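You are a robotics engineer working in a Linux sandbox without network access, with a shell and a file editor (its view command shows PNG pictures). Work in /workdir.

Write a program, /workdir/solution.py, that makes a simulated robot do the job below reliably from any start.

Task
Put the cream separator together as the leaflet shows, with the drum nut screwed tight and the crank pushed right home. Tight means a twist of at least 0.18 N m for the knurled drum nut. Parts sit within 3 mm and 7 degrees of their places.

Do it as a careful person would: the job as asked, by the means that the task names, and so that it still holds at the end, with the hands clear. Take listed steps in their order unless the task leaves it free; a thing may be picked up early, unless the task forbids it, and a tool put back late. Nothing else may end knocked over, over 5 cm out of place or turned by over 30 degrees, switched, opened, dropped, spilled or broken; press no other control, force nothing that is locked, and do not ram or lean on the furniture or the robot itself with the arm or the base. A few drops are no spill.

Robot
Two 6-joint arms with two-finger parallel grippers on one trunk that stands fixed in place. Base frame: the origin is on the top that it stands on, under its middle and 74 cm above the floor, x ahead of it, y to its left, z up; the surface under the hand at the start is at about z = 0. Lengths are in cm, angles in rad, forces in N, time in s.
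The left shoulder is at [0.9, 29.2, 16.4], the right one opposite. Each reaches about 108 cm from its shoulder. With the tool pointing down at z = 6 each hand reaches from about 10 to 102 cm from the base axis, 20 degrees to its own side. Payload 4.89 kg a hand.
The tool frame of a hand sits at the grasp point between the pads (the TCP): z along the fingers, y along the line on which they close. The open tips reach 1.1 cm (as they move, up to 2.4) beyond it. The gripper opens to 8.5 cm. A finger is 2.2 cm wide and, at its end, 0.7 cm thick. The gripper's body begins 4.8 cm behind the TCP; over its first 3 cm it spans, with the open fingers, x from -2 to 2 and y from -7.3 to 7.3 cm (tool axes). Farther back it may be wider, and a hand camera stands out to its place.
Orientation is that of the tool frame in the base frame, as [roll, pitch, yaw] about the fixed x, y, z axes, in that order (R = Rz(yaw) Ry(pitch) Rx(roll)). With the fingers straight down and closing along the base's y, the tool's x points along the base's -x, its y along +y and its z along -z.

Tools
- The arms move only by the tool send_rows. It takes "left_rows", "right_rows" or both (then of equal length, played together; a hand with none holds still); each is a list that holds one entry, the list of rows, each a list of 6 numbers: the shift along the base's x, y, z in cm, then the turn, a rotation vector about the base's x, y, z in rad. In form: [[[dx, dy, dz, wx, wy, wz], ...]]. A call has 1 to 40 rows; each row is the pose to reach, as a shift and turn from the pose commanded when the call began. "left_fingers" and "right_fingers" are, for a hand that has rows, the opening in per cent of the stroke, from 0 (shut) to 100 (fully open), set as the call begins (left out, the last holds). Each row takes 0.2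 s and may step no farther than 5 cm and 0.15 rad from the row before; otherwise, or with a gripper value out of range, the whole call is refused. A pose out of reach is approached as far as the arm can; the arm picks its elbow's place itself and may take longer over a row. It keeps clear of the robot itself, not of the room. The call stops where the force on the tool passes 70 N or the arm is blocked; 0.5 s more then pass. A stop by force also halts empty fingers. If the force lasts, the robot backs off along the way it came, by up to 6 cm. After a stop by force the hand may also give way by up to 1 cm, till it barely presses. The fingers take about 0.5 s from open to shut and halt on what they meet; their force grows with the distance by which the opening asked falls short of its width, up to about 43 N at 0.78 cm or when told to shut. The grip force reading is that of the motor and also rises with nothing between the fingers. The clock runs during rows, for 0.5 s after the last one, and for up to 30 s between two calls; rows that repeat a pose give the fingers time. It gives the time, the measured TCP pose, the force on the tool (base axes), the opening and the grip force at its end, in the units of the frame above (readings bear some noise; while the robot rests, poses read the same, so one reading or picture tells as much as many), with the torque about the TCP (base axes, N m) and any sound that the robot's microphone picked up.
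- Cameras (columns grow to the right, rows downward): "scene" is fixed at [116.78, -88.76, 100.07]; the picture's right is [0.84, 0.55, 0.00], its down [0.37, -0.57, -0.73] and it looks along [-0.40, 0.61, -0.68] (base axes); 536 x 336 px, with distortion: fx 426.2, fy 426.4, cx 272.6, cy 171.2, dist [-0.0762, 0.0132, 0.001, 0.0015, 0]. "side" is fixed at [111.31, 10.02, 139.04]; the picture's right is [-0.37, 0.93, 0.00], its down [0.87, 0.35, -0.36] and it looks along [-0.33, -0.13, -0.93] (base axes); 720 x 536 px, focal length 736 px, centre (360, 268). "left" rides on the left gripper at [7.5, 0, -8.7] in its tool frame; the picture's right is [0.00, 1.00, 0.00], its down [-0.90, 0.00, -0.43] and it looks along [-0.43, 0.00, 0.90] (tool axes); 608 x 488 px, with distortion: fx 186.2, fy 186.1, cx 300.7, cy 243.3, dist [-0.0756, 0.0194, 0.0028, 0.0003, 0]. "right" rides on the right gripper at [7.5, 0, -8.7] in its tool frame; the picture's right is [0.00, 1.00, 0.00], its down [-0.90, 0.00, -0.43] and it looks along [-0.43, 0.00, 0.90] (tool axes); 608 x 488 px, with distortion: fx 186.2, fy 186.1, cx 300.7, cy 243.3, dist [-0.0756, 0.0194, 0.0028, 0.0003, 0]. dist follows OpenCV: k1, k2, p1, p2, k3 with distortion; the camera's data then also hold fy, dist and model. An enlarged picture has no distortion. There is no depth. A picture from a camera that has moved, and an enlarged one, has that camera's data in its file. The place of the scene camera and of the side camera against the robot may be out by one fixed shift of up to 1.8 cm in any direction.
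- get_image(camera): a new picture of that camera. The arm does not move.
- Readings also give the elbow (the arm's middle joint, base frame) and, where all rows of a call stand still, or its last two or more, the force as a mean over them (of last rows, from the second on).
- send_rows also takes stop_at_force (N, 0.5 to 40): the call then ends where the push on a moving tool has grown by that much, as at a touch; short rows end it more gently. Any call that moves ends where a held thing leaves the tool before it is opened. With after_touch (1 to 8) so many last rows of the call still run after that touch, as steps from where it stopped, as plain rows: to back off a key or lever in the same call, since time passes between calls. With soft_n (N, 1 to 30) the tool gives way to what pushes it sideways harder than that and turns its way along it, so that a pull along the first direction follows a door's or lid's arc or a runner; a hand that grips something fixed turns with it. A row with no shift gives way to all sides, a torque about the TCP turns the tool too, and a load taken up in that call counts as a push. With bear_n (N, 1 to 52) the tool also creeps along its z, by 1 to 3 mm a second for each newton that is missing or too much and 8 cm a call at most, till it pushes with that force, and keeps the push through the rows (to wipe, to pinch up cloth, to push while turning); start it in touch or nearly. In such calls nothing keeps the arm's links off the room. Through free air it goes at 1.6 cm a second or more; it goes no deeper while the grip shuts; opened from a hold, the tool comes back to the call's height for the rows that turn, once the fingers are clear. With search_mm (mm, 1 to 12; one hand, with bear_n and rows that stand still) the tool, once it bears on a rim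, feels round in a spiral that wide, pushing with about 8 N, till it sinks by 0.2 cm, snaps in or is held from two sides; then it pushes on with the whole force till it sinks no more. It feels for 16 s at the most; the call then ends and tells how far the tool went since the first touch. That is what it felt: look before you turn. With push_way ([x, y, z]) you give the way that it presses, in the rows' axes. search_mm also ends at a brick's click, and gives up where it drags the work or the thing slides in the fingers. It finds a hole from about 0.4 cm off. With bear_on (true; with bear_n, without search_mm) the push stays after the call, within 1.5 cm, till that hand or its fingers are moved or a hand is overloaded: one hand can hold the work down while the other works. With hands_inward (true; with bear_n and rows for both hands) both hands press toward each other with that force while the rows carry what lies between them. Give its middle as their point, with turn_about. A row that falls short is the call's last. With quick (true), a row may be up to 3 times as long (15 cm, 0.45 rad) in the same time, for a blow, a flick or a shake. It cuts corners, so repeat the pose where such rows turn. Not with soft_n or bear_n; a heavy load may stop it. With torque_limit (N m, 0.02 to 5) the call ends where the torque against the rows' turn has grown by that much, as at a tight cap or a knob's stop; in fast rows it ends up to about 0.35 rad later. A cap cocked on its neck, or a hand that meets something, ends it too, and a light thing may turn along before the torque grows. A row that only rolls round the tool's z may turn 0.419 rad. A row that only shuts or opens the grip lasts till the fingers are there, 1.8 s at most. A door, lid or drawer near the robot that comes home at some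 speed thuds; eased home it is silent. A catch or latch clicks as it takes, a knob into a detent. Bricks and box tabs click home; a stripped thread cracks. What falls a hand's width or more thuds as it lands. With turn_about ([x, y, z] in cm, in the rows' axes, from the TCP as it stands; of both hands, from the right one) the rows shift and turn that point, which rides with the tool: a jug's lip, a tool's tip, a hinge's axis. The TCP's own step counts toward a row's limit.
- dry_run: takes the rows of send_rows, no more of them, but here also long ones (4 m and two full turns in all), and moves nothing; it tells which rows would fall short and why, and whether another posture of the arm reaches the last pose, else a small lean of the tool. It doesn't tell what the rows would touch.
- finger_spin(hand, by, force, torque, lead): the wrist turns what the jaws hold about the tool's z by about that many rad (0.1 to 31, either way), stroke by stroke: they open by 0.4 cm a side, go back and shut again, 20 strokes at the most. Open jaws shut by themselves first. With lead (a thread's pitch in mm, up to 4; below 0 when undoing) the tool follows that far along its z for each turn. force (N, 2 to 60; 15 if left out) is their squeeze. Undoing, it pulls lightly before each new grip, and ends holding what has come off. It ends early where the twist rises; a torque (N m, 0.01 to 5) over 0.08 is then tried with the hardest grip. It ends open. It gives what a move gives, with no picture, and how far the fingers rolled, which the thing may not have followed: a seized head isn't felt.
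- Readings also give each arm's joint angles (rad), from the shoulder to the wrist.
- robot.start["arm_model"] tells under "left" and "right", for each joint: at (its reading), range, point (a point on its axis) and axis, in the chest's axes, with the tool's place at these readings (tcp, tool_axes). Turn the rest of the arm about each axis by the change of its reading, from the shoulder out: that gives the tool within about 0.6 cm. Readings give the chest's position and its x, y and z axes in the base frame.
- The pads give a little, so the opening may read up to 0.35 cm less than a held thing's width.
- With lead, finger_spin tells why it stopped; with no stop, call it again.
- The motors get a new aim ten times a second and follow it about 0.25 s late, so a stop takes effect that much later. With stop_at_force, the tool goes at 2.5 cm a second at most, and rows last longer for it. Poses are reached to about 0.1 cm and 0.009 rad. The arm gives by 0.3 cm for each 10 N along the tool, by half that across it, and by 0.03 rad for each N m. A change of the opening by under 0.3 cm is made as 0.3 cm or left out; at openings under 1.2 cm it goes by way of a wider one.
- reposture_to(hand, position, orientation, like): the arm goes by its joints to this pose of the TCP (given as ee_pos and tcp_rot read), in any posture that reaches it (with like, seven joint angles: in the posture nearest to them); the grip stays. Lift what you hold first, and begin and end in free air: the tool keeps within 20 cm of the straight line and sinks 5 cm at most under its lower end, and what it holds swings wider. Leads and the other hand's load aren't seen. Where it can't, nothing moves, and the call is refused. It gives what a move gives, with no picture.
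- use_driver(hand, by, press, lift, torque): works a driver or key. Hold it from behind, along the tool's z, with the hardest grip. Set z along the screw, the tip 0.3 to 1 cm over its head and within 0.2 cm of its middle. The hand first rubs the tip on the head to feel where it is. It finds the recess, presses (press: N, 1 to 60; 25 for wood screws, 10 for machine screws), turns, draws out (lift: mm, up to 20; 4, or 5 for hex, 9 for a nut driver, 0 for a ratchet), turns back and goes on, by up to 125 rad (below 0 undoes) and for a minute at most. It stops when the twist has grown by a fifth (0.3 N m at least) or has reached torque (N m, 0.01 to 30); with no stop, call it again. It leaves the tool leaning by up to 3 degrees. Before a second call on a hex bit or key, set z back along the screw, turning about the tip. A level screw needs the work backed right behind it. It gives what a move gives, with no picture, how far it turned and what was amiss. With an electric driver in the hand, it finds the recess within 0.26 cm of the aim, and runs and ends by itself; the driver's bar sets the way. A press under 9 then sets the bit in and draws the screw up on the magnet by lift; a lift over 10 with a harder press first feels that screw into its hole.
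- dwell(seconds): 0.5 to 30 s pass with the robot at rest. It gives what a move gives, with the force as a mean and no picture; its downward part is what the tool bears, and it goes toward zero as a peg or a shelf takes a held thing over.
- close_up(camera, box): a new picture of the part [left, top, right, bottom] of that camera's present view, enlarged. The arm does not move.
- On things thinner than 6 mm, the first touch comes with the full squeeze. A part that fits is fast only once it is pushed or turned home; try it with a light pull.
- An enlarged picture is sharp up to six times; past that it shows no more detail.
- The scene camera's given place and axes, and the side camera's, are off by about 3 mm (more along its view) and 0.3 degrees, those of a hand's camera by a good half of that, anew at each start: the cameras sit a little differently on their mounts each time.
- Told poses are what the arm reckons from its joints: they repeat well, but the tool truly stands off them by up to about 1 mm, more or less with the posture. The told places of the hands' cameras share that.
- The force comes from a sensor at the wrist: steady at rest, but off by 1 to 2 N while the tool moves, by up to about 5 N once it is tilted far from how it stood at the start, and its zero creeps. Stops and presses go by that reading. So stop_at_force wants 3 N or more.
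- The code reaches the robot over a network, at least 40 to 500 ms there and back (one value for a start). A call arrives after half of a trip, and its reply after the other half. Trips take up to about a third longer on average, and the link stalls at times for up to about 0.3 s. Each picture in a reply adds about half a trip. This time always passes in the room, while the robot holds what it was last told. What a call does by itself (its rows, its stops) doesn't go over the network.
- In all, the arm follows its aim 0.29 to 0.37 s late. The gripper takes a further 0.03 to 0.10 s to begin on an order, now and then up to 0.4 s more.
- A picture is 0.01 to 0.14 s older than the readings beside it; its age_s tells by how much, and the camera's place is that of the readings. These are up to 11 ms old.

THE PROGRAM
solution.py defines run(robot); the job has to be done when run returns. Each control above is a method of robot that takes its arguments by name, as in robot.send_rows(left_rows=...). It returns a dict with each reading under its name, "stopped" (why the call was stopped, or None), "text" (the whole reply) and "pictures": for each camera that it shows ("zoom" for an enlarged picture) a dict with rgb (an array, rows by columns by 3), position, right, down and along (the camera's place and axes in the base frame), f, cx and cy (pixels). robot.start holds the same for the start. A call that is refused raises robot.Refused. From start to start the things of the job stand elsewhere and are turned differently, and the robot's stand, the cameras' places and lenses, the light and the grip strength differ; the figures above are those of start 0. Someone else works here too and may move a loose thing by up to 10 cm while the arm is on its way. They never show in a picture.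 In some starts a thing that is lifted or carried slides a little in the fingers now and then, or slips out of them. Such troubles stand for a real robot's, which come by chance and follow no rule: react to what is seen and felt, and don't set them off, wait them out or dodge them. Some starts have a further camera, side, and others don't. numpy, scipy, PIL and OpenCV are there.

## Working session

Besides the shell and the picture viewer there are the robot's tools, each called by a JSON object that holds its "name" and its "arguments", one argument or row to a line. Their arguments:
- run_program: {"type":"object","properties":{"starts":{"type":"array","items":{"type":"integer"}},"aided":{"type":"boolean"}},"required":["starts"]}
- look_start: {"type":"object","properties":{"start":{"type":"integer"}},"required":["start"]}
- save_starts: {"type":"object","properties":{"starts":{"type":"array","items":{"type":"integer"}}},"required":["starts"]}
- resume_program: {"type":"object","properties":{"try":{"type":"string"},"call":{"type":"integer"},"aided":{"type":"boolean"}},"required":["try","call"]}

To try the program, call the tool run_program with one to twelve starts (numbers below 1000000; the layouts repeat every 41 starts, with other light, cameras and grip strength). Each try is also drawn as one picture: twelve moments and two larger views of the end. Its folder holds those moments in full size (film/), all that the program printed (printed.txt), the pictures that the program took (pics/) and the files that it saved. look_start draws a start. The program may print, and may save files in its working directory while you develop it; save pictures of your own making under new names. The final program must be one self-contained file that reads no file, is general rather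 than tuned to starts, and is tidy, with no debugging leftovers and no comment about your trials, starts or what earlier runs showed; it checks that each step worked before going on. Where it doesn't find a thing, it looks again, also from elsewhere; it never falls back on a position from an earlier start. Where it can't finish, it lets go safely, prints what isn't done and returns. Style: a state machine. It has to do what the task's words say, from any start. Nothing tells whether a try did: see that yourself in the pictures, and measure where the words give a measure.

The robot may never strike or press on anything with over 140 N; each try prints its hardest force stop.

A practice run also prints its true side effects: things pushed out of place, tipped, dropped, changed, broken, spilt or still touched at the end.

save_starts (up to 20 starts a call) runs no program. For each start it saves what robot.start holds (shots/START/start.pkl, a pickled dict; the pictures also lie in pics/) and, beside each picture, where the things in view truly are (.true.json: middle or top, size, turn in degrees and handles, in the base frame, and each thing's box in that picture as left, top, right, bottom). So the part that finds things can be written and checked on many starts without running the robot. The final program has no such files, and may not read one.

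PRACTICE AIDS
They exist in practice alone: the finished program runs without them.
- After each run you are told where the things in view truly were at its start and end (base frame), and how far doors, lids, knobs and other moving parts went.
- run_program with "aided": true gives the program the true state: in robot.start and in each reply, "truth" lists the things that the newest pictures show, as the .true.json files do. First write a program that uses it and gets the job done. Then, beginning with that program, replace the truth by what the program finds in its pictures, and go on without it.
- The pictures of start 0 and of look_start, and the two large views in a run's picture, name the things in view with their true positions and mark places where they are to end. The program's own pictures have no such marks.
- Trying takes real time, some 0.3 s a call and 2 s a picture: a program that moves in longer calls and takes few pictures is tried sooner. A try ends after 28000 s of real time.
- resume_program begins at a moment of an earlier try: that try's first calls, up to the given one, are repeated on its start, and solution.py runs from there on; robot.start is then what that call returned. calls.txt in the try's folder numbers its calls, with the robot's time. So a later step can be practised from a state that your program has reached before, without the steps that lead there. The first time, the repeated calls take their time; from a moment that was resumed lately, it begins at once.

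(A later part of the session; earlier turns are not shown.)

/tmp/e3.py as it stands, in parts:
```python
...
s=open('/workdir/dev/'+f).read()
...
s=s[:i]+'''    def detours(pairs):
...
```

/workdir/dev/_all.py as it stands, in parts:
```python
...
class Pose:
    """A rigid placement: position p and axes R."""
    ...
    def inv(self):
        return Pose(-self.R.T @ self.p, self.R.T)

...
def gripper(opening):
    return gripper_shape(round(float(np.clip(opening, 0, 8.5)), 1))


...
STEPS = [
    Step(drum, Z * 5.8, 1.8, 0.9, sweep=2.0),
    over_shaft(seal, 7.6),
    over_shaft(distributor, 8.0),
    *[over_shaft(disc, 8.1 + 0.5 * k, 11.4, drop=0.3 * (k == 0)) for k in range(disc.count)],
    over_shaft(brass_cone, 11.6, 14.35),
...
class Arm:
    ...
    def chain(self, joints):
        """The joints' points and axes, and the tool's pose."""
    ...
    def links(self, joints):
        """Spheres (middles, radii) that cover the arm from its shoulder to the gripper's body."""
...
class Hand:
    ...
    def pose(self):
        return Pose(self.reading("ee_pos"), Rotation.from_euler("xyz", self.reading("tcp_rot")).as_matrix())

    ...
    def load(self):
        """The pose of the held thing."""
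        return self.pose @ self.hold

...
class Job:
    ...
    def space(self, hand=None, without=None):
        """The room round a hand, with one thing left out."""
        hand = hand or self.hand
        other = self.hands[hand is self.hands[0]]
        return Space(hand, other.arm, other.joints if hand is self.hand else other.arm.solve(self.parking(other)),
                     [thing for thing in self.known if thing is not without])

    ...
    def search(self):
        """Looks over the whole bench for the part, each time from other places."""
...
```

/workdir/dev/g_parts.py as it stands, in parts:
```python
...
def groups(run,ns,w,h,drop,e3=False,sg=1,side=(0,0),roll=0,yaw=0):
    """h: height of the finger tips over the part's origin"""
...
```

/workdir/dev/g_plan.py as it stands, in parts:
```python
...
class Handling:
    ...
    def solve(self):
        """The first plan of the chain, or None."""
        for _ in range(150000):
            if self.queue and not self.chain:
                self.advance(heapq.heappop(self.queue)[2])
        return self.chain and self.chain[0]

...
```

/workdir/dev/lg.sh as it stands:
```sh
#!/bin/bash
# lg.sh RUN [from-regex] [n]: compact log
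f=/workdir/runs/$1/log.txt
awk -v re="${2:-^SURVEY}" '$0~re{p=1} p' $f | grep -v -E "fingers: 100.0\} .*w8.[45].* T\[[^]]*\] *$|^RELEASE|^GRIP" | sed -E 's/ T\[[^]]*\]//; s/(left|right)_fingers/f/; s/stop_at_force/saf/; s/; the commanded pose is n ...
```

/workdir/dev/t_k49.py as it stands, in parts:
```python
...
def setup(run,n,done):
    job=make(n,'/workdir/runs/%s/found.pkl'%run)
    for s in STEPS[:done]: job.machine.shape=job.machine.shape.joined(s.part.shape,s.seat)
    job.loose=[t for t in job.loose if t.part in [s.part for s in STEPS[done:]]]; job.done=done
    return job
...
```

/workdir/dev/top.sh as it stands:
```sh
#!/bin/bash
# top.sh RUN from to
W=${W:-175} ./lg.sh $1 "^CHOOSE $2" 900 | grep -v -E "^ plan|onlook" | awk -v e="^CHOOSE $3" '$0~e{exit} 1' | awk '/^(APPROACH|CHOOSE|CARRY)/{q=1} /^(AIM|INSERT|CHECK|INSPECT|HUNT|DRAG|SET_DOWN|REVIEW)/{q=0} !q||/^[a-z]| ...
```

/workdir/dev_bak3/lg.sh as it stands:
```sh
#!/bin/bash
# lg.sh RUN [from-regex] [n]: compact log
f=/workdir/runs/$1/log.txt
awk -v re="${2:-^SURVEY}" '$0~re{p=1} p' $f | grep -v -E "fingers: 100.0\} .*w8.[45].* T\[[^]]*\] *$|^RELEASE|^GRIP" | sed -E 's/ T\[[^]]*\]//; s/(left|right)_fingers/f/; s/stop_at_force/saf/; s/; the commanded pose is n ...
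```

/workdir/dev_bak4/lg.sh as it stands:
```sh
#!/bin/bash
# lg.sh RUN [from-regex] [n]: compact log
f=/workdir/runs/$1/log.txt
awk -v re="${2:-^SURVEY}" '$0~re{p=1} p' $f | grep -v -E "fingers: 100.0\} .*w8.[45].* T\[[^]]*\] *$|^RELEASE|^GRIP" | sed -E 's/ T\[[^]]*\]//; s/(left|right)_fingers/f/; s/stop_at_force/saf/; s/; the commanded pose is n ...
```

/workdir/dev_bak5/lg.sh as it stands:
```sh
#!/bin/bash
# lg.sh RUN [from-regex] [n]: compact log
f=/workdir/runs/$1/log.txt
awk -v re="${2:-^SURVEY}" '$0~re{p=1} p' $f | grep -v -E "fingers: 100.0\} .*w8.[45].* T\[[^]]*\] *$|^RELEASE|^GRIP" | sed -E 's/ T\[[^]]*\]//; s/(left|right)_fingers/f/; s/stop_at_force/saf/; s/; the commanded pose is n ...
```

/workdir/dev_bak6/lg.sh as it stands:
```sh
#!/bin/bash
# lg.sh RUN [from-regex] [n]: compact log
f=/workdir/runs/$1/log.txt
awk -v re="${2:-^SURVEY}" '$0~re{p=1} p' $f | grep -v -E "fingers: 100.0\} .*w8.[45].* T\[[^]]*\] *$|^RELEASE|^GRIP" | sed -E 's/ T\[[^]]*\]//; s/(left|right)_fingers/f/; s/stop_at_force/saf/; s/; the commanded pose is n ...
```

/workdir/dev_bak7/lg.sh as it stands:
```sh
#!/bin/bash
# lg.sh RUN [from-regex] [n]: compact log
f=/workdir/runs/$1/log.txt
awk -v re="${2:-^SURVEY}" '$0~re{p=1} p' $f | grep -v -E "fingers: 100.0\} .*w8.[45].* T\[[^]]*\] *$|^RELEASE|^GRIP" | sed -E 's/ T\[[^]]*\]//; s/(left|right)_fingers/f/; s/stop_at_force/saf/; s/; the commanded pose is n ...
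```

```bash
cd /workdir/dev; ls ../runs/045_start76/pics | tail -30 | grep json | tr '\n' ' '; cat > t_c76.py <<'E'
from t_k49 import *
import json,glob
J=setup('045_start76',76,len(STEPS)-1); h=J.hands[0]
for f in sorted(glob.glob('/workdir/runs/045_start76/pics/4[5-9]*.json')):
    d=json.load(open(f)); 
    cam=Pose(d['position'],np.c_[d['right'],d['down'],d['along']]); tool=cam@h.mount.inv()
    if np.linalg.norm(tool.p-[46.37,-1.02,21.16])<1:
        print(f,tool.p.round(2),tool.R.round(2)); j=h.arm.solve(tool); print(j); sp=J.space(h,J.loose[0])
        m,r=h.arm.links(j); e=sp.solid.query(m)[0]-r; k=e.argmin(); dd=sp.paper.query(m)[0]-r; i=dd.argmin()
        print('solid %.1f sphere %d/%d r%.1f %s pt %s | paper %.1f sph %d %s'%(e[k],k,len(m),r[k],m[k].round(1),sp.solid.data[sp.solid.query(m[k])[1]].round(1),dd[i],i,m[i].round(1)))
        b=tool(gripper(2.0).points); e=sp.solid.query(b)[0]; print('body solid',e.min(),b[e.argmin()],'paper',sp.paper.query(b)[0].min())
        print(h.arm.chain(j)[0].round(1))
        print([ (t.part.name,t.pose.p.round(1)) for t in J.fixtures])
E
python3 t_c76.py
```

```text
453_zoom.json 460_zoom.json 465_zoom.json 467_zoom.json 474_zoom.json 481_zoom.json 483_zoom.json 490_zoom.json 491_zoom.json 492_zoom.json 502_zoom.json 503_zoom.json 505_zoom.json 507_zoom.json 509_zoom.json /workdir/runs/045_start76/pics/474_zoom.json [46.52 -1.03 21.12] [[-0.82  0.48  0.3 ]
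 [ 0.31  0.83 -0.47]
 [-0.48 -0.29 -0.83]]
[0.78778939 0.33361491 1.60137737 1.79448486 2.14870248 1.27611829]
solid 5.3 sphere 69/70 r4.4 [42.2  5.6 32.9] pt [47.8  7.5 25.2] | paper 14.3 sph 58 [30.8  1.9 42.9]
body solid 0.0713295525821934 [48.08197588  6.67344071 24.80540485] paper 10.19736757263403
[[  6.  -42.   16.4]
 [ -3.8 -32.3  16.4]
 [ 15.3 -31.6  56.6]
 [ 41.2  -5.7  42.6]
 [ 32.2   3.3  42.6]
 [ 42.2   5.6  32.9]]
[('leaflet', array([37.3, 10.1,  0. ])), ('mat', array([56.8, 44.5,  0. ])), ('tray', array([ 44.4, -20.3,   0. ])), ('tub', array([26.2, 67.7,  0. ])), ('pedestal', array([ 44.4, -20.3,   0. ]))]
```

```bash
cd /workdir/runs; for d in 045_* 044_*; do echo "== $d $(grep -c 'passed its limit' $d/log.txt)"; awk '/^[A-Z_]+ /{st=$1" "$2} /passed its limit|arm is blocked|blocked/{print "   STOP in",st,$1,$4,$5,$6,$7}' $d/log.txt | cut -c1-120; grep -E "^(CHECK stopper|REVIEW|CHECK float left|CHECK float right|CHECK drum bottom)| fit (stopper|float|drum bottom) s" $d/log.txt | sed -E 's/, /,/g' | awk '/^[A-Z]/{h=$1" "$2;next} h{ split($0,a,/[\[\]]/); split(a[4],p,","); split(a[6],e,","); printf "   %s true %.2f %.2f;",h,p[1]-e[1],p[2]-e[2]; h=""} END{print ""}'; done
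```

```text
== 045_start64 1
   STOP in GRIP cone c170 -> [69.78, -1.18, 3.86]
   CHECK drum true 51.49 8.79;   CHECK float true 51.60 8.79;   CHECK stopper true 54.23 5.62;   CHECK stopper true 51.58 8.73;   REVIEW left true 51.60 8.69;
== 045_start65 0
   CHECK drum true 55.30 10.71;   CHECK float true 55.30 10.70;   CHECK stopper true 55.19 10.81;   REVIEW left true 55.29 10.83;
== 045_start67 1
   STOP in GRIP cone c156 -> [66.89, -1.19, 3.99]
   CHECK drum true 54.32 13.29;   CHECK float true 54.41 13.08;   CHECK stopper true 54.44 13.12;   REVIEW left true 54.41 13.11;
== 045_start68 0
   CHECK drum true 56.12 1.59;   CHECK float true 56.21 1.60;   CHECK stopper true 56.19 1.36;   REVIEW right true 56.23 1.50;
== 045_start70 0
   CHECK drum true 50.49 12.89;   CHECK float true 50.50 12.89;   CHECK stopper true 50.64 12.89;
== 045_start71 0
   CHECK drum true 56.30 8.10;   CHECK float true 56.41 8.10;   CHECK stopper true 56.13 7.97;   REVIEW left true 55.71 8.77;
== 045_start73 0
   CHECK drum true 46.10 3.30;   CHECK float true 46.21 3.49;   CHECK stopper true 46.16 3.50;   REVIEW left true 46.10 3.52;
== 045_start74 0
   CHECK drum true 56.09 6.54;   CHECK float true 56.10 6.49;   CHECK stopper true 57.77 6.04;   CHECK stopper true 55.87 7.87;   CHECK stopper true 56.08 6.58;   REVIEW left true 55.71 6.80;
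== 045_start76 1
   STOP in SET_DOWN crank c421 [46.37, -1.02, 21.16] w1.99
   CHECK drum true 54.00 9.69;   CHECK float true 54.11 9.57;   CHECK stopper true 53.98 9.63;   REVIEW left true 54.24 9.71;
== 045_start77 0
   CHECK drum true 61.32 17.50;   CHECK float true 61.40 17.41;   CHECK stopper true 61.43 17.41;   REVIEW right true 61.39 17.40;
== 044_start43 0
   CHECK drum true 57.41 10.51;   CHECK float true 57.39 10.71;   CHECK stopper true 57.39 10.74;   REVIEW left true 57.38 10.70;
== 044_start45 0
   CHECK drum true 51.60 1.99;   CHECK float true 51.70 1.89;   CHECK stopper true 51.86 2.09;   REVIEW left true 51.91 2.00;
== 044_start47 0
   CHECK drum true 60.70 0.40;   CHECK float true 60.79 0.39;   CHECK stopper true 60.52 0.51;   REVIEW left true 60.71 0.42;
== 044_start49 0
   CHECK drum true 57.40 13.69;   CHECK float true 57.50 13.80;   CHECK stopper true 57.60 13.71;   REVIEW right true 76.39 -51.21;
== 044_start52 0
   CHECK drum true 47.90 19.60;   CHECK float true 48.09 19.60;   CHECK stopper true 48.03 19.43;   REVIEW right true 47.99 19.42;
== 044_start54 0
   CHECK drum true 44.00 9.70;   CHECK float true 44.00 9.69;   CHECK stopper true 44.14 9.82;   REVIEW left true 44.01 9.82;
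== 044_start55 0
   CHECK drum true 55.41 11.68;   CHECK float true 55.41 11.80;   CHECK stopper true 55.54 11.91;   REVIEW left true 55.50 12.02;
== 044_start56 0
   CHECK drum true 52.10 5.79;   CHECK float true 52.19 5.81;   CHECK stopper true 52.06 5.81;   REVIEW right true 52.19 5.80;
== 044_start60 0
   CHECK drum true 50.39 4.79;   CHECK float true 50.40 4.80;   CHECK stopper true 50.50 4.91;   REVIEW left true 50.00 5.02;
== 044_start63 1
   STOP in GRIP cone c185 -> [63.33, -6.91, 4.31]
   CHECK drum true 50.91 5.78;   CHECK float true 51.01 5.90;   CHECK stopper true 50.88 5.73;   REVIEW right true 50.90 5.78;
```

```bash
cd /workdir/dev; cat > t_anchor.py <<'E'
import re,glob,numpy as np
R={'float':[],'stopper':[]}
for d in sorted(glob.glob('/workdir/runs/04[45]_*')):
    L=open(d+'/log.txt').read().split('\n'); st=None; M={'left':[],'right':[]}; T={}; load={}; hand={}; cal=[]; mp={}
    for l in L:
        m=re.match(r'([A-Z_]+) (.*) (left|right) t=',l)
        if m: st,part,side=m.groups(); first=True; continue
        m=re.search(r'fit (\S.*?) s([\d.]+) n(\d+) d(\[.*?\]) -> (\[.*?\])(?:.*err (\[.*?\]))?',l)
        if m:
            name,p=m.group(1),np.array(eval(m.group(5)))
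            if st=='SURVEY' and name=='stand': cal.append(p)
            if name=='machine' and st in('AIM','CHECK') and first:
                first=False
                if part in('seal','distributor','cone disc','brass cone','hood','drum nut','steel spout'): M[side].append(p)
                if st=='AIM': mp[part]=p
            if st=='CHECK' and name==part and m.group(6) and (part in R or part=='drum bottom' or part=='hood'): T[part]=p-eval(m.group(6))
        m=re.search(r'load (\[.*?\])',l)
        if m and st in('RELEASE','INSERT'): load[part]=np.array(eval(m.group(1))); hand[part]=side
    bias=cal[0]-cal[1]
    A=np.mean([p for p in M['right']]+[p-bias for p in M['left']],axis=0)
    out=d[-11:]+' A-true %s bias %s'%((A-T['drum bottom'])[:2].round(2),bias[:2].round(2))
    for p in R:
        a=A+bias*(hand[p]=='left'); t=(T[p]-T['drum bottom'])[:2]; e=(load[p]-a)[:2]
        R[p].append((t,e,t-e)); out+=' | %s %s true %s load %s res %s'%(p[:3],hand[p][0],t.round(2),e.round(2),(t-e).round(2))
    print(re.sub(r' +',' ',out))
for p in R:
    a=np.array(R[p]); print(p,'mean',a.mean(0).round(2).tolist(),'rms',np.sqrt((a**2).mean(0)).round(3).tolist())
E
python3 t_anchor.py
```

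```text
044_start43 A-true [0.05 0.04] bias [-0.16 0.02] | flo l true [-0.02 0.19] load [0.01 0.13] res [-0.03 0.06] | sto r true [0.01 0.33] load [0.01 0.29] res [0. 0.04]
044_start45 A-true [0.03 0.01] bias [0.07 0.1 ] | flo r true [ 0.09 -0.07] load [ 0. -0.13] res [0.09 0.06] | sto r true [0.31 0.01] load [ 0.34 -0.16] res [-0.03 0.17]
044_start47 A-true [0.06 0.04] bias [-0.1 0.01] | flo r true [0.1 0. ] load [ 0.02 -0.02] res [0.08 0.02] | sto r true [0.06 0.11] load [0.18 0.09] res [-0.12 0.02]
044_start49 A-true [0.05 0.15] bias [-0.04 -0.18] | flo l true [0.1 0.1] load [0.03 0.06] res [0.07 0.04] | sto l true [0.21 0.02] load [ 0.06 -0.06] res [0.15 0.08]
044_start52 A-true [0.12 0.12] bias [-0.08 -0.29] | flo l true [0.2 0. ] load [ 0.03 -0.02] res [0.17 0.02] | sto l true [ 0.19 -0.1 ] load [ 0.06 -0.16] res [0.13 0.06]
044_start54 A-true [ 0.01 -0.02] bias [0.04 0.22] | flo l true [ 0. -0.01] load [-0.09 -0.06] res [0.09 0.05] | sto l true [0.06 0.07] load [ 0.12 -0.07] res [-0.06 0.14]
044_start55 A-true [0.24 0.15] bias [-0.3 -0.11] | flo l true [-0.01 0.12] load [-0.07 0.04] res [0.06 0.08] | sto l true [0.06 0.25] load [0.19 0.17] res [-0.13 0.08]
044_start56 A-true [-0.17 0.08] bias [ 0.28 -0.02] | flo r true [0.1 0.01] load [ 0.05 -0.02] res [0.05 0.03] | sto r true [0. 0.] load [ 0.05 -0.01] res [-0.05 0.01]
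044_start60 A-true [ 0.07 -0. ] bias [-0.13 0.09] | flo l true [0. 0.01] load [0.01 0.02] res [-0.01 -0.01] | sto r true [-0.08 0.13] load [0.15 0.06] res [-0.23 0.07]
044_start63 A-true [0.02 0.05] bias [-0.05 -0.13] | flo l true [0.09 0.12] load [0.06 0.12] res [ 0.03 -0. ] | sto l true [ 0.03 -0.09] load [ 0.01 -0.1 ] res [0.02 0.01]
045_start64 A-true [0.08 0.07] bias [-0.08 -0.13] | flo l true [ 0.1 -0.01] load [ 0.01 -0.07] res [0.09 0.06] | sto l true [ 0.04 -0.09] load [ 0.07 -0.16] res [-0.03 0.07]
045_start65 A-true [-0.14 -0.04] bias [ 0.14 -0.03] | flo l true [ 0. -0.01] load [0.03 0. ] res [-0.03 -0.01] | sto r true [-0.03 0.07] load [0.02 0.11] res [-0.05 -0.04]
045_start67 A-true [-0.02 -0.02] bias [ 0.05 -0.17] | flo l true [ 0.1 -0.22] load [ 0.05 -0.1 ] res [ 0.05 -0.12] | sto l true [ 0.14 -0.11] load [ 0.16 -0.03] res [-0.02 -0.08]
045_start68 A-true [ 0.04 -0.16] bias [0.06 0.14] | flo l true [0.1 0.02] load [-0. -0.07] res [0.1 0.09] | sto l true [ 0.17 -0.13] load [ 0.06 -0.13] res [0.11 0. ]
045_start70 A-true [-0.02 -0.12] bias [0.06 0.18] | flo l true [-0.02 0. ] load [-0.03 -0.08] res [0.01 0.08] | sto l true [0.28 0.07] load [0.15 0. ] res [0.13 0.07]
045_start71 A-true [-0.04 -0.12] bias [0.09 0.11] | flo l true [ 0.07 -0.05] load [ 0.08 -0.02] res [-0.01 -0.03] | sto l true [-0.23 -0.08] load [-0.06 -0.1 ] res [-0.17 0.02]
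045_start73 A-true [0.13 0.06] bias [-0.19 -0.12] | flo l true [0.11 0.2 ] load [0.08 0.29] res [ 0.03 -0.09] | sto r true [-0.16 0.25] load [0.12 0.16] res [-0.28 0.09]
045_start74 A-true [ 0.01 -0.15] bias [0.06 0.04] | flo l true [ 0.01 -0.06] load [-0.11 0.11] res [ 0.12 -0.17] | sto l true [0.05 0. ] load [0.04 0.16] res [ 0.01 -0.16]
045_start76 A-true [ 0.07 -0.01] bias [-0.23 0.1 ] | flo l true [ 0.07 -0.1 ] load [-0.02 -0.26] res [0.09 0.16] | sto l true [ 0.2 -0.15] load [ 0.15 -0.08] res [ 0.05 -0.07]
045_start77 A-true [0.1 0.03] bias [-0.2 -0.17] | flo l true [ 0.09 -0.09] load [ 0.04 -0.06] res [ 0.05 -0.03] | sto l true [-0.07 0.05] load [ 0.18 -0.06] res [-0.25 0.11]
float mean [[0.06, 0.01], [0.01, -0.01], [0.05, 0.01]] rms [[0.086, 0.098], [0.051, 0.112], [0.074, 0.076]]
stopper mean [[0.06, 0.03], [0.1, -0.0], [-0.04, 0.03]] rms [[0.15, 0.135], [0.135, 0.127], [0.13, 0.084]]
```

```bash
cd /workdir/runs; for d in 044_* 045_*; do awk -v d=$d '/^[A-Z_]+ /{st=$1" "$2" "$3} /search_mm/{ s=$0; sub(/.*first touch: /,"",s); sub(/\| stopped in row [0-9]+ \([a-z]+ hand\):/,"",s); print d,st,substr(s,1,70)}' $d/log.txt; done | sed -E 's/_start/ /' | cut -c1-130; echo; for d in 044_* 045_*; do grep -A4 -E "^AIM tank" $d/log.txt | grep -E "fit tank" | head -1 | cut -c1-90; done
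```

```text
044 45 INSERT tank left [0.26, -0.07, -0.03]
044 54 INSERT crank left [-0.19, -0.05, 0.0]  it sank and bears again, or is held from two side
044 60 INSERT crank left [-1.09, 0.0, 0.06]
044 63 INSERT crank right [-0.04, -0.06, 0.04]
045 64 INSERT stopper left [-0.24, 0.03, 0.02]
045 64 INSERT stopper left [-0.28, 0.22, -1.66]  it sank and bears again, or is held from two sid
045 67 INSERT crank left [1.48, -1.8, -0.01]  it sank and bears again, or is held from two side
045 70 INSERT drum bottom [0.18, 0.22, -0.26]
045 70 INSERT drum bottom [0.01, 0.19, -0.24]
045 71 INSERT crank left [0.04, 0.02, -0.07]  it sank and bears again, or is held from two side
045 71 INSERT crank left [0.04, 0.0, 0.01]  it sank and bears again, or is held from two sides;
045 73 INSERT drum bottom [0.15, 0.16, -0.24]
045 74 INSERT drum bottom [-0.12, 0.12, -0.17]
045 74 INSERT stopper left [-0.33, 0.2, -1.63]  it sank and bears again, or is held from two side
045 74 INSERT crank left [-0.93, 0.39, 0.0]
045 76 INSERT tank left [0.26, -0.06, -0.76]  it sank and bears again, or is held from two sid
045 76 INSERT crank left [0.1, -2.17, -0.14]  it sank and bears again, or is held from two side
045 77 INSERT crank right [1.01, 2.11, 0.0]  it sank and bears again, or is held from two sides;

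      fit tank s0.34 n423 d[0.06, 0.13, -0.21] -> [57.34, 10.78, 20.62] y-37 t4.5  #186
      fit tank s0.41 n404 d[0.1, 0.07, -0.12] -> [51.7, 1.92, 20.85] y-17 t0.3  #283
      fit tank s0.34 n425 d[0.08, -0.07, -0.12] -> [60.84, 0.35, 20.79] y-17 t1.4  #189
      fit tank s0.31 n387 d[0.09, 0.04, -0.21] -> [57.61, 13.8, 20.7] y-50 t2.2  #189
      fit tank s0.37 n400 d[0.07, -0.08, -0.0] -> [48.13, 19.2, 20.98] y-42 t2.6  #200
      fit tank s0.39 n393 d[0.08, -0.0, -0.09] -> [44.12, 9.81, 20.87] y-67 t1.6  #190
      fit tank s0.45 n391 d[-0.1, -0.04, -0.17] -> [55.36, 11.7, 20.74] y-45 t0.8  #182
      fit tank s0.40 n410 d[-0.04, -0.01, -0.17] -> [51.99, 5.85, 20.76] y-31 t0.3  #192
      fit tank s0.39 n402 d[-0.07, -0.08, -0.15] -> [50.28, 4.83, 20.82] y-55 t0.5  #198
      fit tank s0.38 n435 d[0.07, 0.03, -0.19] -> [51.07, 5.88, 20.84] y-29 t2.3  #258
      fit tank s0.39 n382 d[-0.01, -0.13, -0.11] -> [51.54, 8.62, 20.8] y-58 t3.4  #217
      fit tank s0.39 n384 d[0.04, 0.07, 0.03] -> [55.37, 10.73, 21.03] y-49 t1.3  #194
      fit tank s0.38 n425 d[0.12, -0.03, -0.13] -> [54.58, 12.93, 20.85] y-45 t2.8  #186
      fit tank s0.34 n421 d[0.14, 0.02, -0.11] -> [56.46, 1.68, 20.87] y-53 t2.3  #193
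      fit tank s0.39 n408 d[-0.02, 0.09, 0.04] -> [50.54, 13.01, 21.01] y-18 t0.8  #275
      fit tank s0.48 n426 d[0.05, -0.02, -0.09] -> [56.49, 8.1, 20.85] y-37 t0.7  #185
      fit tank s0.35 n414 d[0.08, 0.01, -0.09] -> [46.32, 3.56, 20.83] y-34 t4.2  #193
      fit tank s0.41 n394 d[0.11, 0.09, -0.05] -> [56.31, 6.59, 20.92] y-48 t1.7  #207
      fit tank s0.31 n414 d[-0.16, -0.14, 0.14] -> [53.66, 9.48, 21.21] y-45 t2.1  #191
      fit tank s0.43 n388 d[-0.08, -0.01, -0.2] -> [61.24, 17.28, 20.69] y-30 t0.9  #205
```

```bash
cd /workdir/dev; cat > t_tilt.py <<'E'
import re,glob,numpy as np,collections
D=collections.defaultdict(list)
for d in sorted(glob.glob('/workdir/runs/04[45]_*')):
    st=None
    for l in open(d+'/log.txt'):
        m=re.match(r'([A-Z_]+) (.*) (left|right) t=',l)
        if m: st,part,side=m.groups(); first=True; continue
        m=re.search(r'fit (\S.*?) s([\d.]+) n(\d+) d(\[.*?\]) -> (\[.*?\]) y(-?\d+) t([\d.]+)(?:.*err (\[.*?\]) t(\d+))?',l)
        if m and st=='AIM' and m.group(1)==part and first:
            first=False; D[part].append((float(m.group(2)),float(m.group(7)),float(m.group(9) or -1),np.hypot(*eval(m.group(4))[:2]),eval(m.group(4))[2]))
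for p,a in D.items():
    a=np.array(a); print(p,len(a),'sup %.2f'%np.median(a[:,0]),'fit tilt',np.percentile(a[:,1],[50,80,95]).round(1),'true',np.percentile(a[:,2],[50,80,95]).round(1),'dxy',np.percentile(a[:,3],[50,80,95]).round(2),'dz',np.percentile(a[:,4],[10,50,90]).round(2))
print([(round(s,2),t,T,round(d,2)) for s,t,T,d,_ in D['stopper']])
E
python3 t_tilt.py; ./top.sh 045_start71 stopper zzz | cut -c1-200 | head -70
```

```text
drum bottom 24 sup 0.55 fit tilt [0.3 0.6 1.7] true [0.  0.4 2. ] dxy [0.11 0.18 0.22] dz [-0.07 -0.01  0.13]
seal 20 sup 0.68 fit tilt [3.2 5.7 6.3] true [3.  6.  6.1] dxy [0.23 0.33 0.36] dz [-0.38 -0.13 -0.  ]
distributor 20 sup 0.58 fit tilt [0.4 0.5 0.6] true [0.  0.  0.1] dxy [0.06 0.11 0.16] dz [-0.04  0.02  0.08]
cone disc 143 sup 0.63 fit tilt [0.4 0.6 1.2] true [0. 1. 1.] dxy [0.08 0.12 0.17] dz [-0.05  0.02  0.08]
brass cone 20 sup 0.61 fit tilt [0.7 1.  1.4] true [0. 0. 1.] dxy [0.09 0.12 0.14] dz [-0.04  0.02  0.08]
hood 20 sup 0.66 fit tilt [0.3 0.4 0.4] true [0. 0. 1.] dxy [0.08 0.1  0.13] dz [-0.03  0.02  0.06]
drum nut 20 sup 0.65 fit tilt [0.5 0.7 0.9] true [-1. -1. -1.] dxy [0.13 0.17 0.2 ] dz [-0.    0.08  0.13]
steel spout 20 sup 0.53 fit tilt [0.3 0.5 0.9] true [-1. -1. -1.] dxy [0.06 0.1  0.17] dz [-0.1  -0.02  0.03]
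cream spout 20 sup 0.57 fit tilt [0.4 0.6 0.7] true [-1. -1. -1.] dxy [0.1  0.18 0.37] dz [-0.    0.04  0.08]
float chamber 20 sup 0.59 fit tilt [0.4 0.9 2.8] true [-1. -1. -1.] dxy [0.09 0.16 0.23] dz [-0.07  0.04  0.13]
float 20 sup 0.52 fit tilt [0.9 1.1 1.8] true [0. 0. 0.] dxy [0.1  0.13 0.17] dz [-0.    0.11  0.15]
tank 20 sup 0.39 fit tilt [1.6 2.6 4.2] true [-1. -1. -1.] dxy [0.11 0.13 0.15] dz [-0.2  -0.12  0.03]
stopper 28 sup 0.46 fit tilt [1.4 5.  7.8] true [ 7.   8.  57.1] dxy [0.21 0.72 0.94] dz [-0.31 -0.07  0.1 ]
crank 21 sup 0.51 fit tilt [0.8 1.6 3.3] true [1. 1. 4.] dxy [0.14 0.26 0.35] dz [-0.19 -0.01  0.06]
[(0.58, 1.7, 2.0, np.float64(0.24)), (0.36, 2.1, 9.0, np.float64(0.1)), (0.48, 0.8, 2.0, np.float64(0.12)), (0.48, 0.9, 1.0, np.float64(0.33)), (0.46, 5.6, 6.0, np.float64(0.67)), (0.47, 7.9, 7.0, np.float64(0.9)), (0.55, 7.5, 7.0, np.float64(0.88)), (0.53, 8.6, 8.0, np.float64(0.97)), (0.55, 0.5, 0.0, np.float64(0.02)), (0.53, 1.0, 1.0, np.float64(0.17)), (0.5, 0.2, 1.0, np.float64(0.21)), (0.39, 4.1, 7.0, np.float64(0.77)), (0.45, 0.2, 8.0, np.float64(0.13)), (0.43, 0.6, 7.0, np.float64(0.16)), (0.45, 0.8, 1.0, np.float64(0.3)), (0.48, 1.3, 1.0, np.float64(0.08)), (0.38, 2.5, 8.0, np.float64(0.64)), (0.35, 1.3, 8.0, np.float64(0.06)), (0.35, 1.2, 7.0, np.float64(0.36)), (0.55, 2.2, 0.0, np.float64(0.2)), (0.4, 3.3, 7.0, np.float64(0.42)), (0.49, 0.1, 3.0, np.float64(0.05)), (0.42, 0.8, 8.0, np.float64(0.14)), (0.26, 7.4, 97.0, np.float64(0.75)), (0.32, 1.0, 83.0, np.float64(0.11)), (0.48, 1.9, 1.0, np.float64(0.18)), (0.44, 6.4, 9.0, np.float64(0.97)), (0.42, 1.4, 8.0, np.float64(0.1))]
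DRAG stopper left t=1104
 c384  {f: 0.0} -> [54.14,-19.73,6.1] w0.00 F[0.1,0.2,0.9]  
 c385  {saf: 3.0} -> [54.17,-19.76,4.27] w0.00 F[0.2,0.1,1.9]  
 c386  {bear_n: 4.0,soft_n: 8.0} -> [52.12,-23.23,4.26] w0.00 F[1.3,1.2,3.4]  
stopper: there is no room to take it
HUNT stopper right t=1129
 locate L1 stopper cpu20: [56.35,-22.25,1.28] y-80 t90.1 0.46 err [-0.0,-0.1,-0.1] t89; [56.42,-22.26,1.06] y26 t73.5 0.39 err [0.1,0.2,0.7] t89; [49.73,-25.18,1.45] y-171 t85
 fit stopper s0.54 n468 d[0.08,-0.04,-0.12] -> [56.43,-22.28,1.16] y-80 t88.9 err [0.03,-0.1,-0.16] t89
SET_DOWN stopper left t=1220
 fit stopper s0.44 n81 d[0.06,0.09,-0.04] -> [56.88,-29.9,3.5] y-90 t88.6 err [0.13,0.08,-0.11] t83
 c412  {saf: 3.0} -> [54.08,-29.98,3.15] w0.99 F[-0.4,-1.0,-0.9] load [58.0,-29.83,1.22] y-90 t90.0 
 c413  {f: 21.18} -> [54.07,-29.98,3.15] w1.84 F[-1.0,-0.8,-1.9] load [57.98,-29.83,1.21] y-90 t89.9 
stopper: put down to be taken anew
AIM stopper left t=1278
 fit machine s0.40 n557 d[-0.07,-0.08,0.08] -> [56.33,8.06,0.11] y120 t0.0 
 fit stopper s0.55 n227 d[0.19,0.06,0.49] -> [56.57,8.22,23.15] y121 t2.2 err [0.04,0.05,-0.0] t0
 c429  {saf: 4.0} -> [54.63,7.12,26.66] w3.39 F[-1.3,-0.8,1.7] load [56.34,8.03,19.68] y120 t0.2 
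 c430  {bear_n: 5.0} -> [54.61,7.11,26.65] w3.39 F[-1.2,-0.6,4.3] load [56.34,8.03,19.68] y120 t0.4 
 c431  {f: 49.41} -> [54.6,7.1,26.65] w4.29 F[-1.3,-1.1,-0.9] load [56.32,8.03,19.68] y120 t0.4 
CHECK stopper left t=1292
 fit machine s0.50 n57 d[0.02,-0.01,0.02] -> [56.35,8.05,0.13] y120 t0.0 
 fit stopper s0.58 n191 d[-0.05,-0.04,-0.1] -> [56.28,8.01,19.62] y120 t1.2 err [0.15,0.04,-0.13] t0
SET_DOWN crank right t=1340
 fit crank s0.61 n289 d[0.05,-0.18,-0.16] -> [43.73,-11.67,3.81] y1 t91.2 err [-0.0,-0.13,-0.14] t89
 c446  {saf: 3.0} -> [48.16,-6.55,3.48] w2.00 F[0.2,0.2,1.4] load [43.72,-11.67,1.78] y0 t90.1 
 c447  {f: 35.29} -> [48.16,-6.55,3.47] w3.04 F[0.2,0.1,1.1] load [43.72,-11.67,1.77] y0 t90.1 
crank: put down to be taken anew
SET_DOWN crank right t=1396
 fit crank s0.66 n298 d[-0.08,-0.1,0.09] -> [49.6,-30.09,3.31] y1 t73.1 err [-0.05,-0.21,0.04] t73
 c459  {saf: 3.0} -> [56.02,-28.25,4.6] w2.00 F[2.4,1.0,4.0] load [49.58,-30.12,1.13] y1 t72.5 
 c460  {f: 35.29} -> [56.01,-28.26,4.61] w3.04 F[2.4,1.1,3.2] load [49.59,-30.11,1.09] y-1 t72.8 
crank: put down to be taken anew
AIM crank left t=1452
 fit machine s0.50 n130 d[0.23,-0.15,-0.05] -> [56.56,7.91,0.06] y120 t0.0 
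 fit crank s0.48 n301 d[0.2,-0.17,0.13] -> [50.36,18.52,7.76] y120 t1.2 err [0.15,-0.16,-0.01] t1
 c475  {saf: 4.0} -> [49.73,19.44,8.89] w2.00 F[-0.1,0.1,-2.4] load [51.07,17.31,7.49] y120 t0.3 
 c476  {bear_n: 8.0,search_mm: 3.0} -> [50.78,17.71,8.86] w2.00 F[-1.6,4.4,-4.8] load [52.13,15.59,7.46] y120 t0.8 the left tool went since the first touch: [0.04,0.02,-0.07] 
SLIDE_ON crank left t=1469
 c477  {saf: 6.0} -> [50.73,17.76,8.83] w2.00 F[-0.4,-1.0,-1.8] load [52.08,15.64,7.43] y120 t0.8 
 c478  {f: 35.29} -> [50.73,17.76,8.82] w3.01 F[-0.8,-0.6,-1.7] load [52.08,15.64,7.42] y120 t0.8 
PUSH_HOME crank left t=1474
 c480  {f: 0.0} -> [48.74,21.2,9.1] w0.00 F[-0.4,-0.1,-0.2]  
 c481  {saf: 4.0} -> [50.03,19.0,9.14] w0.00 F[-0.1,-0.1,-0.6]  
 c482  {bear_n: 10.0} -> [50.06,18.91,9.16] w0.00 F[-5.8,7.9,1.8]  
CHECK crank left t=1492
 fit machine s0.51 n103 d[-0.48,0.73,-0.03] -> [56.02,8.67,0.05] y120 t0.0 
 fit crank s0.10 n220 d[0.05,-0.05,0.0] -> [51.87,15.83,7.57] y120 t1.7 err [1.4,-2.25,-3.12] t1
INSPECT crank left t=1492
 fit machine s0.43 n839 d[-0.46,0.72,-0.07] -> [55.82,9.01,-0.01] y120 t0.0 
 fit crank s0.05 n503 d[0.0,-0.26,-0.0] -> [51.38,16.35,7.49] y124 t1.2 err [4.89,3.17,4.0] t90
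crank: it isn't in its place
HUNT crank left t=1510
 locate L2 crank cpu202: [45.74,11.97,0.87] y143 t89.3 0.61 err [0.0,0.1,-0.2] t90; [45.93,12.53,4.09] y141 t58.5 0.44 err [0.1,0.3,1.6] t90; [46.5,12.99,1.53] y141 t130.5 0.3
 fit crank s0.55 n901 d[0.01,-0.04,0.18] -> [45.75,11.92,1.05] y142 t89.5 err [0.07,0.02,0.04] t90
SET_DOWN crank left t=1622
 fit crank s0.65 n111 d[0.09,-0.01,0.07] -> [44.48,33.5,4.04] y30 t89.4 err [0.08,-0.02,-0.03] t89
 c515  {saf: 3.0} -> [51.51,31.81,3.49] w2.00 F[-0.3,-0.1,1.1] load [44.46,33.5,1.85] y30 t89.6 
 c516  {f: 35.29} -> [51.5,31.82,3.49] w3.04 F[-0.4,-0.0,0.7] load [44.47,33.5,1.8] y30 t90.0 
crank: put down to be taken anew
AIM crank left t=1672
 fit machine s0.52 n462 d[-0.05,-0.03,0.0] -> [55.76,8.98,-0.0] y120 t0.0 
 fit crank s0.71 n213 d[0.01,0.03,-0.1] -> [49.56,19.57,7.39] y120 t0.6 err [0.09,0.04,-0.09] t0
 c530  {saf: 4.0} -> [51.15,21.13,5.84] w0.88 F[-1.2,-0.5,0.5] load [50.34,18.38,7.44] y120 t0.1 
 c531  {bear_n: 8.0,search_mm: 3.0} -> [52.21,19.35,5.87] w0.88 F[-4.2,3.6,-0.2] load [51.34,16.58,7.4] y119 t1.5 the left tool went since the first touch: [0.04,0.0,0.01] | s
SLIDE_ON crank left t=1684
 c532  {saf: 6.0} -> [52.03,19.71,5.88] w0.88 F[-0.9,-0.8,1.9] load [51.15,16.94,7.42] y119 t1.5 
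 c533  {f: 18.82} -> [52.04,19.71,5.88] w1.60 F[-0.8,-0.7,1.7] load [51.16,16.94,7.42] y119 t1.5 
PUSH_HOME crank left t=1690
 c535  {f: 0.0} -> [48.1,22.25,8.98] w0.00 F[-0.6,-0.5,0.2]  
 c536  {saf: 4.0} -> [49.44,19.95,9.09] w0.00 F[-1.2,0.9,0.0]  
```

```bash
cd /workdir/dev; W=170 ./lg.sh 045_start74 "^CHOOSE stopper" 400 | grep -v -E "onlook|d\[0.0,0.0,0.0\]" | sed -E 's/ #[0-9]+$//; s/ c[0-9]+$//' | awk '{k=$1 $2} k==p&&$1=="fit"&&++n>2{next} k!=p{n=0} {p=k} 1' | grep -v "^ plan" | head -120 | cut -c1-150
```

```text
CHOOSE stopper left t=1180
APPROACH stopper left t=1180
 c440  {f: 49.41} -> [52.69,-22.09,14.04] w4.20 F[-0.8,0.4,0.6]  
 fit stopper s0.61 n124 d[1.02,0.39,-0.14] -> [53.82,-21.75,0.75] y90 t7.5 err [0.53,-0.06,-0.14] t0
 fit stopper s0.22 n131 d[0.07,-0.01,0.0] -> [53.87,-21.76,0.8] y89 t0.0 err [1.07,-0.06,-0.05] t0
 fit stopper s0.56 n257 d[0.09,0.01,-0.04] -> [53.91,-21.74,0.71] y90 t8.1 err [0.59,-0.06,-0.18] t0
 c444  {f: 49.41} -> [53.37,-21.79,11.57] w4.20 F[-1.0,0.2,0.8]  
 c445  {saf: 4.0} -> [53.15,-21.9,9.57] w4.20 F[-0.1,0.3,0.7]  
 c446  {f: 0.0} -> [53.16,-21.9,9.62] w3.41 F[-1.0,0.3,3.1]  
CARRY stopper left t=1201
AIM stopper left t=1210
 fit machine s0.34 n266 d[0.14,0.01,-0.06] -> [56.35,6.43,-0.03] y70 t0.0 
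 fit stopper s0.42 n198 d[-0.13,-0.04,-0.12] -> [56.11,6.37,22.65] y69 t0.8 err [0.45,-0.2,-0.2] t8
 fit stopper s0.40 n211 d[-0.1,-0.12,0.27] -> [56.14,6.29,22.44] y69 t1.1 err [0.5,-0.27,-0.41] t8
 fit stopper s0.44 n203 d[0.33,-0.2,-0.4] -> [55.26,6.7,22.51] y69 t8.6 err [0.09,-0.08,-0.38] t8
INSERT stopper left t=1210
 c453  {saf: 4.0} -> [56.74,6.15,30.02] w3.41 F[-0.7,-0.3,1.7] load [56.22,6.41,21.1] y70 t0.4 
 c454  {bear_n: 8.0,search_mm: 3.0} -> [56.42,6.31,28.37] w3.41 F[-0.8,-0.2,7.3] load [55.85,6.6,19.45] y70 t0.7 the left tool went since the first to
 c456  {bear_n: 5.0} -> [56.66,6.19,28.4] w3.41 F[-2.7,0.1,4.3] load [56.08,6.49,19.48] y70 t0.8 
 c457  {f: 49.41} -> [56.69,6.18,28.31] w4.29 F[-1.2,-0.2,1.7] load [56.11,6.48,19.39] y70 t0.8 
CHECK stopper left t=1228
 fit machine s0.43 n174 d[-0.03,0.04,-0.02] -> [56.32,6.47,-0.05] y70 t0.0 
 fit stopper s0.15 n218 d[0.07,-0.06,0.07] -> [56.39,6.42,19.62] y71 t2.1 err [-1.38,0.38,-0.14] t180
 fit stopper s0.15 n223 d[0.03,-0.02,-0.07] -> [56.35,6.46,19.98] y72 t2.0 err [-1.43,0.4,0.23] t180
 fit stopper s0.14 n221 d[-0.01,-0.0,-0.19] -> [56.31,6.47,20.36] y71 t1.6 err [-1.49,0.45,0.61] t180
INSPECT stopper left t=1228
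 fit machine s0.53 n608 d[0.02,-0.06,0.02] -> [56.34,6.41,-0.03] y70 t0.0 
 fit stopper s0.09 n504 d[0.04,0.03,0.11] -> [56.38,6.44,19.68] y67 t3.5 err [-1.34,0.31,-0.08] t180
 fit stopper s0.09 n500 d[0.03,0.01,-0.22] -> [56.37,6.42,19.85] y71 t4.2 err [-1.27,0.34,0.09] t180
 fit stopper s0.10 n534 d[0.07,0.01,-0.23] -> [56.41,6.42,20.34] y70 t3.8 err [-1.26,0.31,0.58] t180
stopper: it isn't in its place
HUNT stopper left t=1243
 locate L2 stopper cpu103: [57.97,5.95,27.21] y84 t179.8 0.63 err [0.1,-0.1,-0.0] t180; [57.89,6.04,13.71] y85 t1.2 0.44 err [0.0,-0.0,-6.0] t180; [57
 fit stopper s0.57 n566 d[0.02,0.02,0.02] -> [57.99,5.97,27.24] y84 t179.6 err [0.1,-0.06,-0.01] t180
 fit stopper s0.22 n476 d[0.01,0.06,-0.03] -> [57.99,5.98,20.81] y-2 t2.0 err [0.12,-0.14,1.05] t180
CHOOSE stopper left t=1301
DRAG stopper left t=1301
 c480  {f: 0.0} -> [57.35,5.26,32.15] w0.00 F[-0.6,0.1,0.2]  
 c481  {saf: 3.0} -> [57.35,5.25,29.63] w0.00 F[-0.8,0.4,1.2]  
 c482  {bear_n: 4.0,soft_n: 8.0} -> [53.86,3.26,29.34] w0.00 F[-0.4,0.4,0.5]  
stopper: there is no room to take it
INSPECT stopper left t=1321
 fit machine s0.49 n606 d[0.0,0.02,0.0] -> [56.34,6.44,-0.03] y70 t0.0 
 fit stopper s0.11 n452 d[-0.04,-0.01,-0.3] -> [56.31,6.43,19.27] y68 t2.3 err [-0.82,-0.04,-0.48] t164
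 fit stopper s0.10 n478 d[-0.03,0.02,-0.09] -> [56.31,6.46,19.98] y69 t1.6 err [-0.84,-0.05,0.23] t164
 fit stopper s0.12 n550 d[-0.02,-0.01,0.1] -> [56.33,6.43,20.66] y73 t2.4 err [-0.78,-0.05,0.91] t164
stopper: it isn't in its place
HUNT stopper left t=1335
 locate L3 stopper cpu113: [56.22,6.88,27.14] y74 t164.2 0.59 err [0.0,-0.0,0.0] t164; [60.27,7.39,14.03] y76 t20.7 0.33 err [1.9,0.2,-6.0] t164; [58.
 fit stopper s0.50 n602 d[-0.0,0.0,-0.02] -> [56.22,6.88,27.12] y73 t164.1 err [0.01,0.01,0.02] t164
 fit stopper s0.20 n527 d[0.08,-0.02,-0.07] -> [58.84,9.14,26.62] y-113 t154.6 err [1.12,1.02,-0.27] t164
CHOOSE stopper left t=1392
DRAG stopper left t=1392
 c503  {f: 0.0} -> [56.36,7.18,32.11] w0.00 F[-0.4,0.2,0.3]  
 c504  {saf: 3.0} -> [56.39,7.17,29.57] w0.00 F[-0.7,-0.1,1.2]  
 c505  {bear_n: 4.0,soft_n: 8.0} -> [52.92,9.17,28.33] w0.00 F[-0.5,-0.3,0.7]  
stopper: there is no room to take it
INSPECT stopper left t=1419
 fit machine s0.44 n612 d[0.0,0.0,-0.02] -> [56.35,6.44,-0.05] y70 t0.0 
 fit stopper s0.09 n461 d[0.03,0.08,-0.03] -> [56.37,6.52,19.53] y68 t2.2 err [-0.12,-0.08,1.27] t106
 fit stopper s0.08 n485 d[-0.0,0.05,-0.04] -> [56.34,6.49,20.02] y67 t1.6 err [-0.27,-0.11,1.77] t106
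 fit stopper s0.10 n567 d[-0.03,0.03,0.15] -> [56.32,6.47,20.71] y72 t1.1 err [-0.35,-0.03,2.45] t106
stopper: it isn't in its place
HUNT stopper left t=1433
 locate L4 stopper cpu117: [59.85,6.47,13.86] y87 t1.7 0.45 err [3.2,-0.1,-4.4] t106; [52.78,6.69,22.55] y83 t96.7 0.41 err [-0.1,0.0,0.1] t106; [52.7
 fit stopper s0.50 n329 d[-0.44,0.01,0.31] -> [59.41,6.48,14.17] y86 t2.2 err [2.94,-0.1,-4.08] t106
CHOOSE stopper left t=1492
APPROACH stopper left t=1492
 c526  {f: 49.41} -> [59.08,6.23,27.46] w4.25 F[-0.3,0.1,1.2]  
 fit stopper s0.52 n101 d[-0.22,-0.01,-0.29] -> [59.19,6.46,13.88] y86 t5.2 err [2.92,-0.12,-4.38] t106
 fit stopper s0.41 n217 d[-0.72,0.09,0.37] -> [58.48,6.55,14.25] y86 t9.4 err [2.48,-0.04,-4.05] t106
 fit stopper s0.41 n217 d[-0.7,0.1,0.38] -> [58.5,6.56,14.26] y86 t9.2 err [2.49,-0.04,-4.04] t106
 c530  {f: 49.41} -> [58.5,6.4,24.93] w4.25 F[-0.6,0.1,0.3]  
 c531  {saf: 4.0} -> [58.55,6.33,23.05] w4.25 F[-0.7,0.2,0.6]  
 c532  {f: 0.0} -> [58.55,6.33,23.06] w3.41 F[-0.8,0.2,0.7]  
CARRY stopper left t=1532
AIM stopper left t=1535
 fit machine s0.35 n595 d[0.12,-0.04,-0.02] -> [56.47,6.4,-0.07] y71 t0.0 
 fit stopper s0.26 n243 d[-0.72,0.21,-0.03] -> [55.57,6.67,22.65] y70 t7.4 err [2.74,-1.05,-3.64] t97
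 fit stopper s0.18 n244 d[0.0,-0.07,-0.08] -> [56.29,6.4,21.99] y69 t3.0 err [2.83,-1.07,-4.26] t97
 fit stopper s0.33 n227 d[-0.03,-0.04,0.13] -> [54.95,6.91,22.77] y69 t13.6 err [2.48,-0.96,-3.58] t97
CARRY stopper left t=1535
AIM stopper left t=1539
 fit machine s0.32 n740 d[0.06,-0.01,0.04] -> [56.53,6.39,-0.03] y71 t0.0 
 fit stopper s0.32 n249 d[-0.1,-0.05,-0.02] -> [56.42,6.35,22.63] y69 t1.0 err [3.18,-1.07,-2.92] t83
 fit stopper s0.34 n250 d[0.01,-0.08,0.56] -> [56.52,6.32,22.61] y69 t0.5 err [3.25,-1.09,-2.94] t83
 fit stopper s0.29 n221 d[-0.52,0.15,0.05] -> [54.69,6.98,22.63] y72 t14.2 err [2.27,-0.7,-3.04] t83
INSERT stopper left t=1539
 c542  {saf: 4.0} -> [54.56,6.95,27.73] w3.41 F[-1.8,0.4,0.4] load [56.49,6.45,19.36] y72 t0.3 
 c543  {bear_n: 5.0} -> [54.59,6.9,26.94] w3.41 F[-1.1,0.3,-0.2] load [56.55,6.4,18.57] y72 t0.1 
 c544  {f: 49.41} -> [54.59,6.9,26.94] w4.29 F[-1.2,0.4,-0.9] load [56.55,6.4,18.57] y72 t0.1 
CHECK stopper left t=1552
 fit machine s0.50 n191 d[-0.21,0.04,0.02] -> [56.31,6.42,-0.0] y71 t0.0 
 fit stopper s0.08 n209 d[-0.01,0.08,-0.12] -> [56.3,6.5,19.48] y71 t2.3 err [0.43,-1.37,2.33] t93
 fit stopper s0.13 n236 d[0.04,0.02,0.57] -> [56.36,6.44,20.67] y74 t2.1 err [0.7,-1.54,3.51] t93
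 fit stopper s0.12 n238 d[0.02,0.0,0.1] -> [56.33,6.43,20.69] y73 t1.9 err [0.65,-1.54,3.54] t93
INSPECT stopper left t=1552
 fit machine s0.51 n603 d[-0.13,0.05,-0.05] -> [56.19,6.47,-0.05] y71 t0.0 
 fit stopper s0.12 n479 d[-0.03,0.0,-0.19] -> [56.16,6.47,19.36] y71 t1.2 err [0.44,-1.53,2.21] t93
 fit stopper s0.11 n504 d[-0.01,0.02,-0.27] -> [56.18,6.49,19.78] y68 t0.6 err [0.37,-1.55,2.63] t93
 fit stopper s0.14 n518 d[-0.03,0.02,0.05] -> [56.16,6.49,20.59] y69 t2.4 err [0.47,-1.62,3.44] t93
stopper: it isn't in its place
HUNT stopper left t=1568
 locate L5 stopper cpu103: [52.21,9.04,21.14] y73 t94.5 0.53 err [0.0,0.0,-0.1] t93; [59.25,9.74,14.13] y76 t22.0 0.43 err [3.3,0.3,-3.3] t93; [59.02,
 fit stopper s0.48 n564 d[-0.02,-0.0,0.02] -> [52.19,9.03,21.16] y74 t93.7 err [-0.0,0.04,0.02] t93
CHOOSE stopper left t=1626
APPROACH stopper left t=1626
 c567  {f: 21.18} -> [54.97,6.14,28.02] w1.85 F[-0.6,-0.4,0.9]  
 fit stopper s0.54 n151 d[0.07,0.03,-0.19] -> [52.26,9.06,20.98] y74 t93.4 err [0.07,0.07,-0.14] t93
 fit stopper s0.51 n263 d[-0.05,-0.04,0.17] -> [52.22,9.02,21.15] y74 t94.3 err [0.03,0.05,-0.03] t93
 fit stopper s0.51 n258 d[-0.05,-0.05,0.18] -> [52.22,9.02,21.16] y74 t94.4 err [0.03,0.05,-0.03] t93
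 c571  {f: 21.18} -> [54.71,6.97,25.69] w1.85 F[-0.7,-0.8,0.7]  
 c572  {saf: 4.0} -> [54.25,7.93,23.24] w1.85 F[-0.9,-0.5,1.0]  
 c573  {f: 0.0} -> [54.25,7.93,23.24] w0.99 F[-1.1,-0.5,1.1]  
CARRY stopper left t=1671
SET_DOWN stopper left t=1671
 fit stopper s0.50 n119 d[0.12,0.11,-0.03] -> [44.16,32.58,3.52] y60 t89.7 err [0.09,-0.02,-0.16] t89
 c577  {saf: 3.0} -> [45.95,31.47,3.57] w0.99 F[-1.0,-0.3,1.3] load [44.2,32.54,1.23] y60 t90.1 
 c578  {f: 21.18} -> [45.95,31.47,3.57] w1.85 F[-1.0,-0.2,1.1] load [44.2,32.54,1.23] y60 t90.1 
stopper: put down to be taken anew
```

```bash
cd /workdir/runs/045_start74; ls o*approach_stopper* o*aim_stopper* | head -12; python3 ../../dev/ut.py /workdir/tmp_a.png 3 0.7 $(ls o*approach_stopper* | head -3) $(ls o*aim_stopper* | head -3)
```

```text
o220_approach_stopper.jpg
o221_approach_stopper.jpg
o222_approach_stopper.jpg
o223_approach_stopper.jpg
o225_aim_stopper.jpg
o226_aim_stopper.jpg
o227_aim_stopper.jpg
o228_aim_stopper.jpg
o229_aim_stopper.jpg
o230_aim_stopper.jpg
o231_aim_stopper.jpg
o290_approach_stopper.jpg
```

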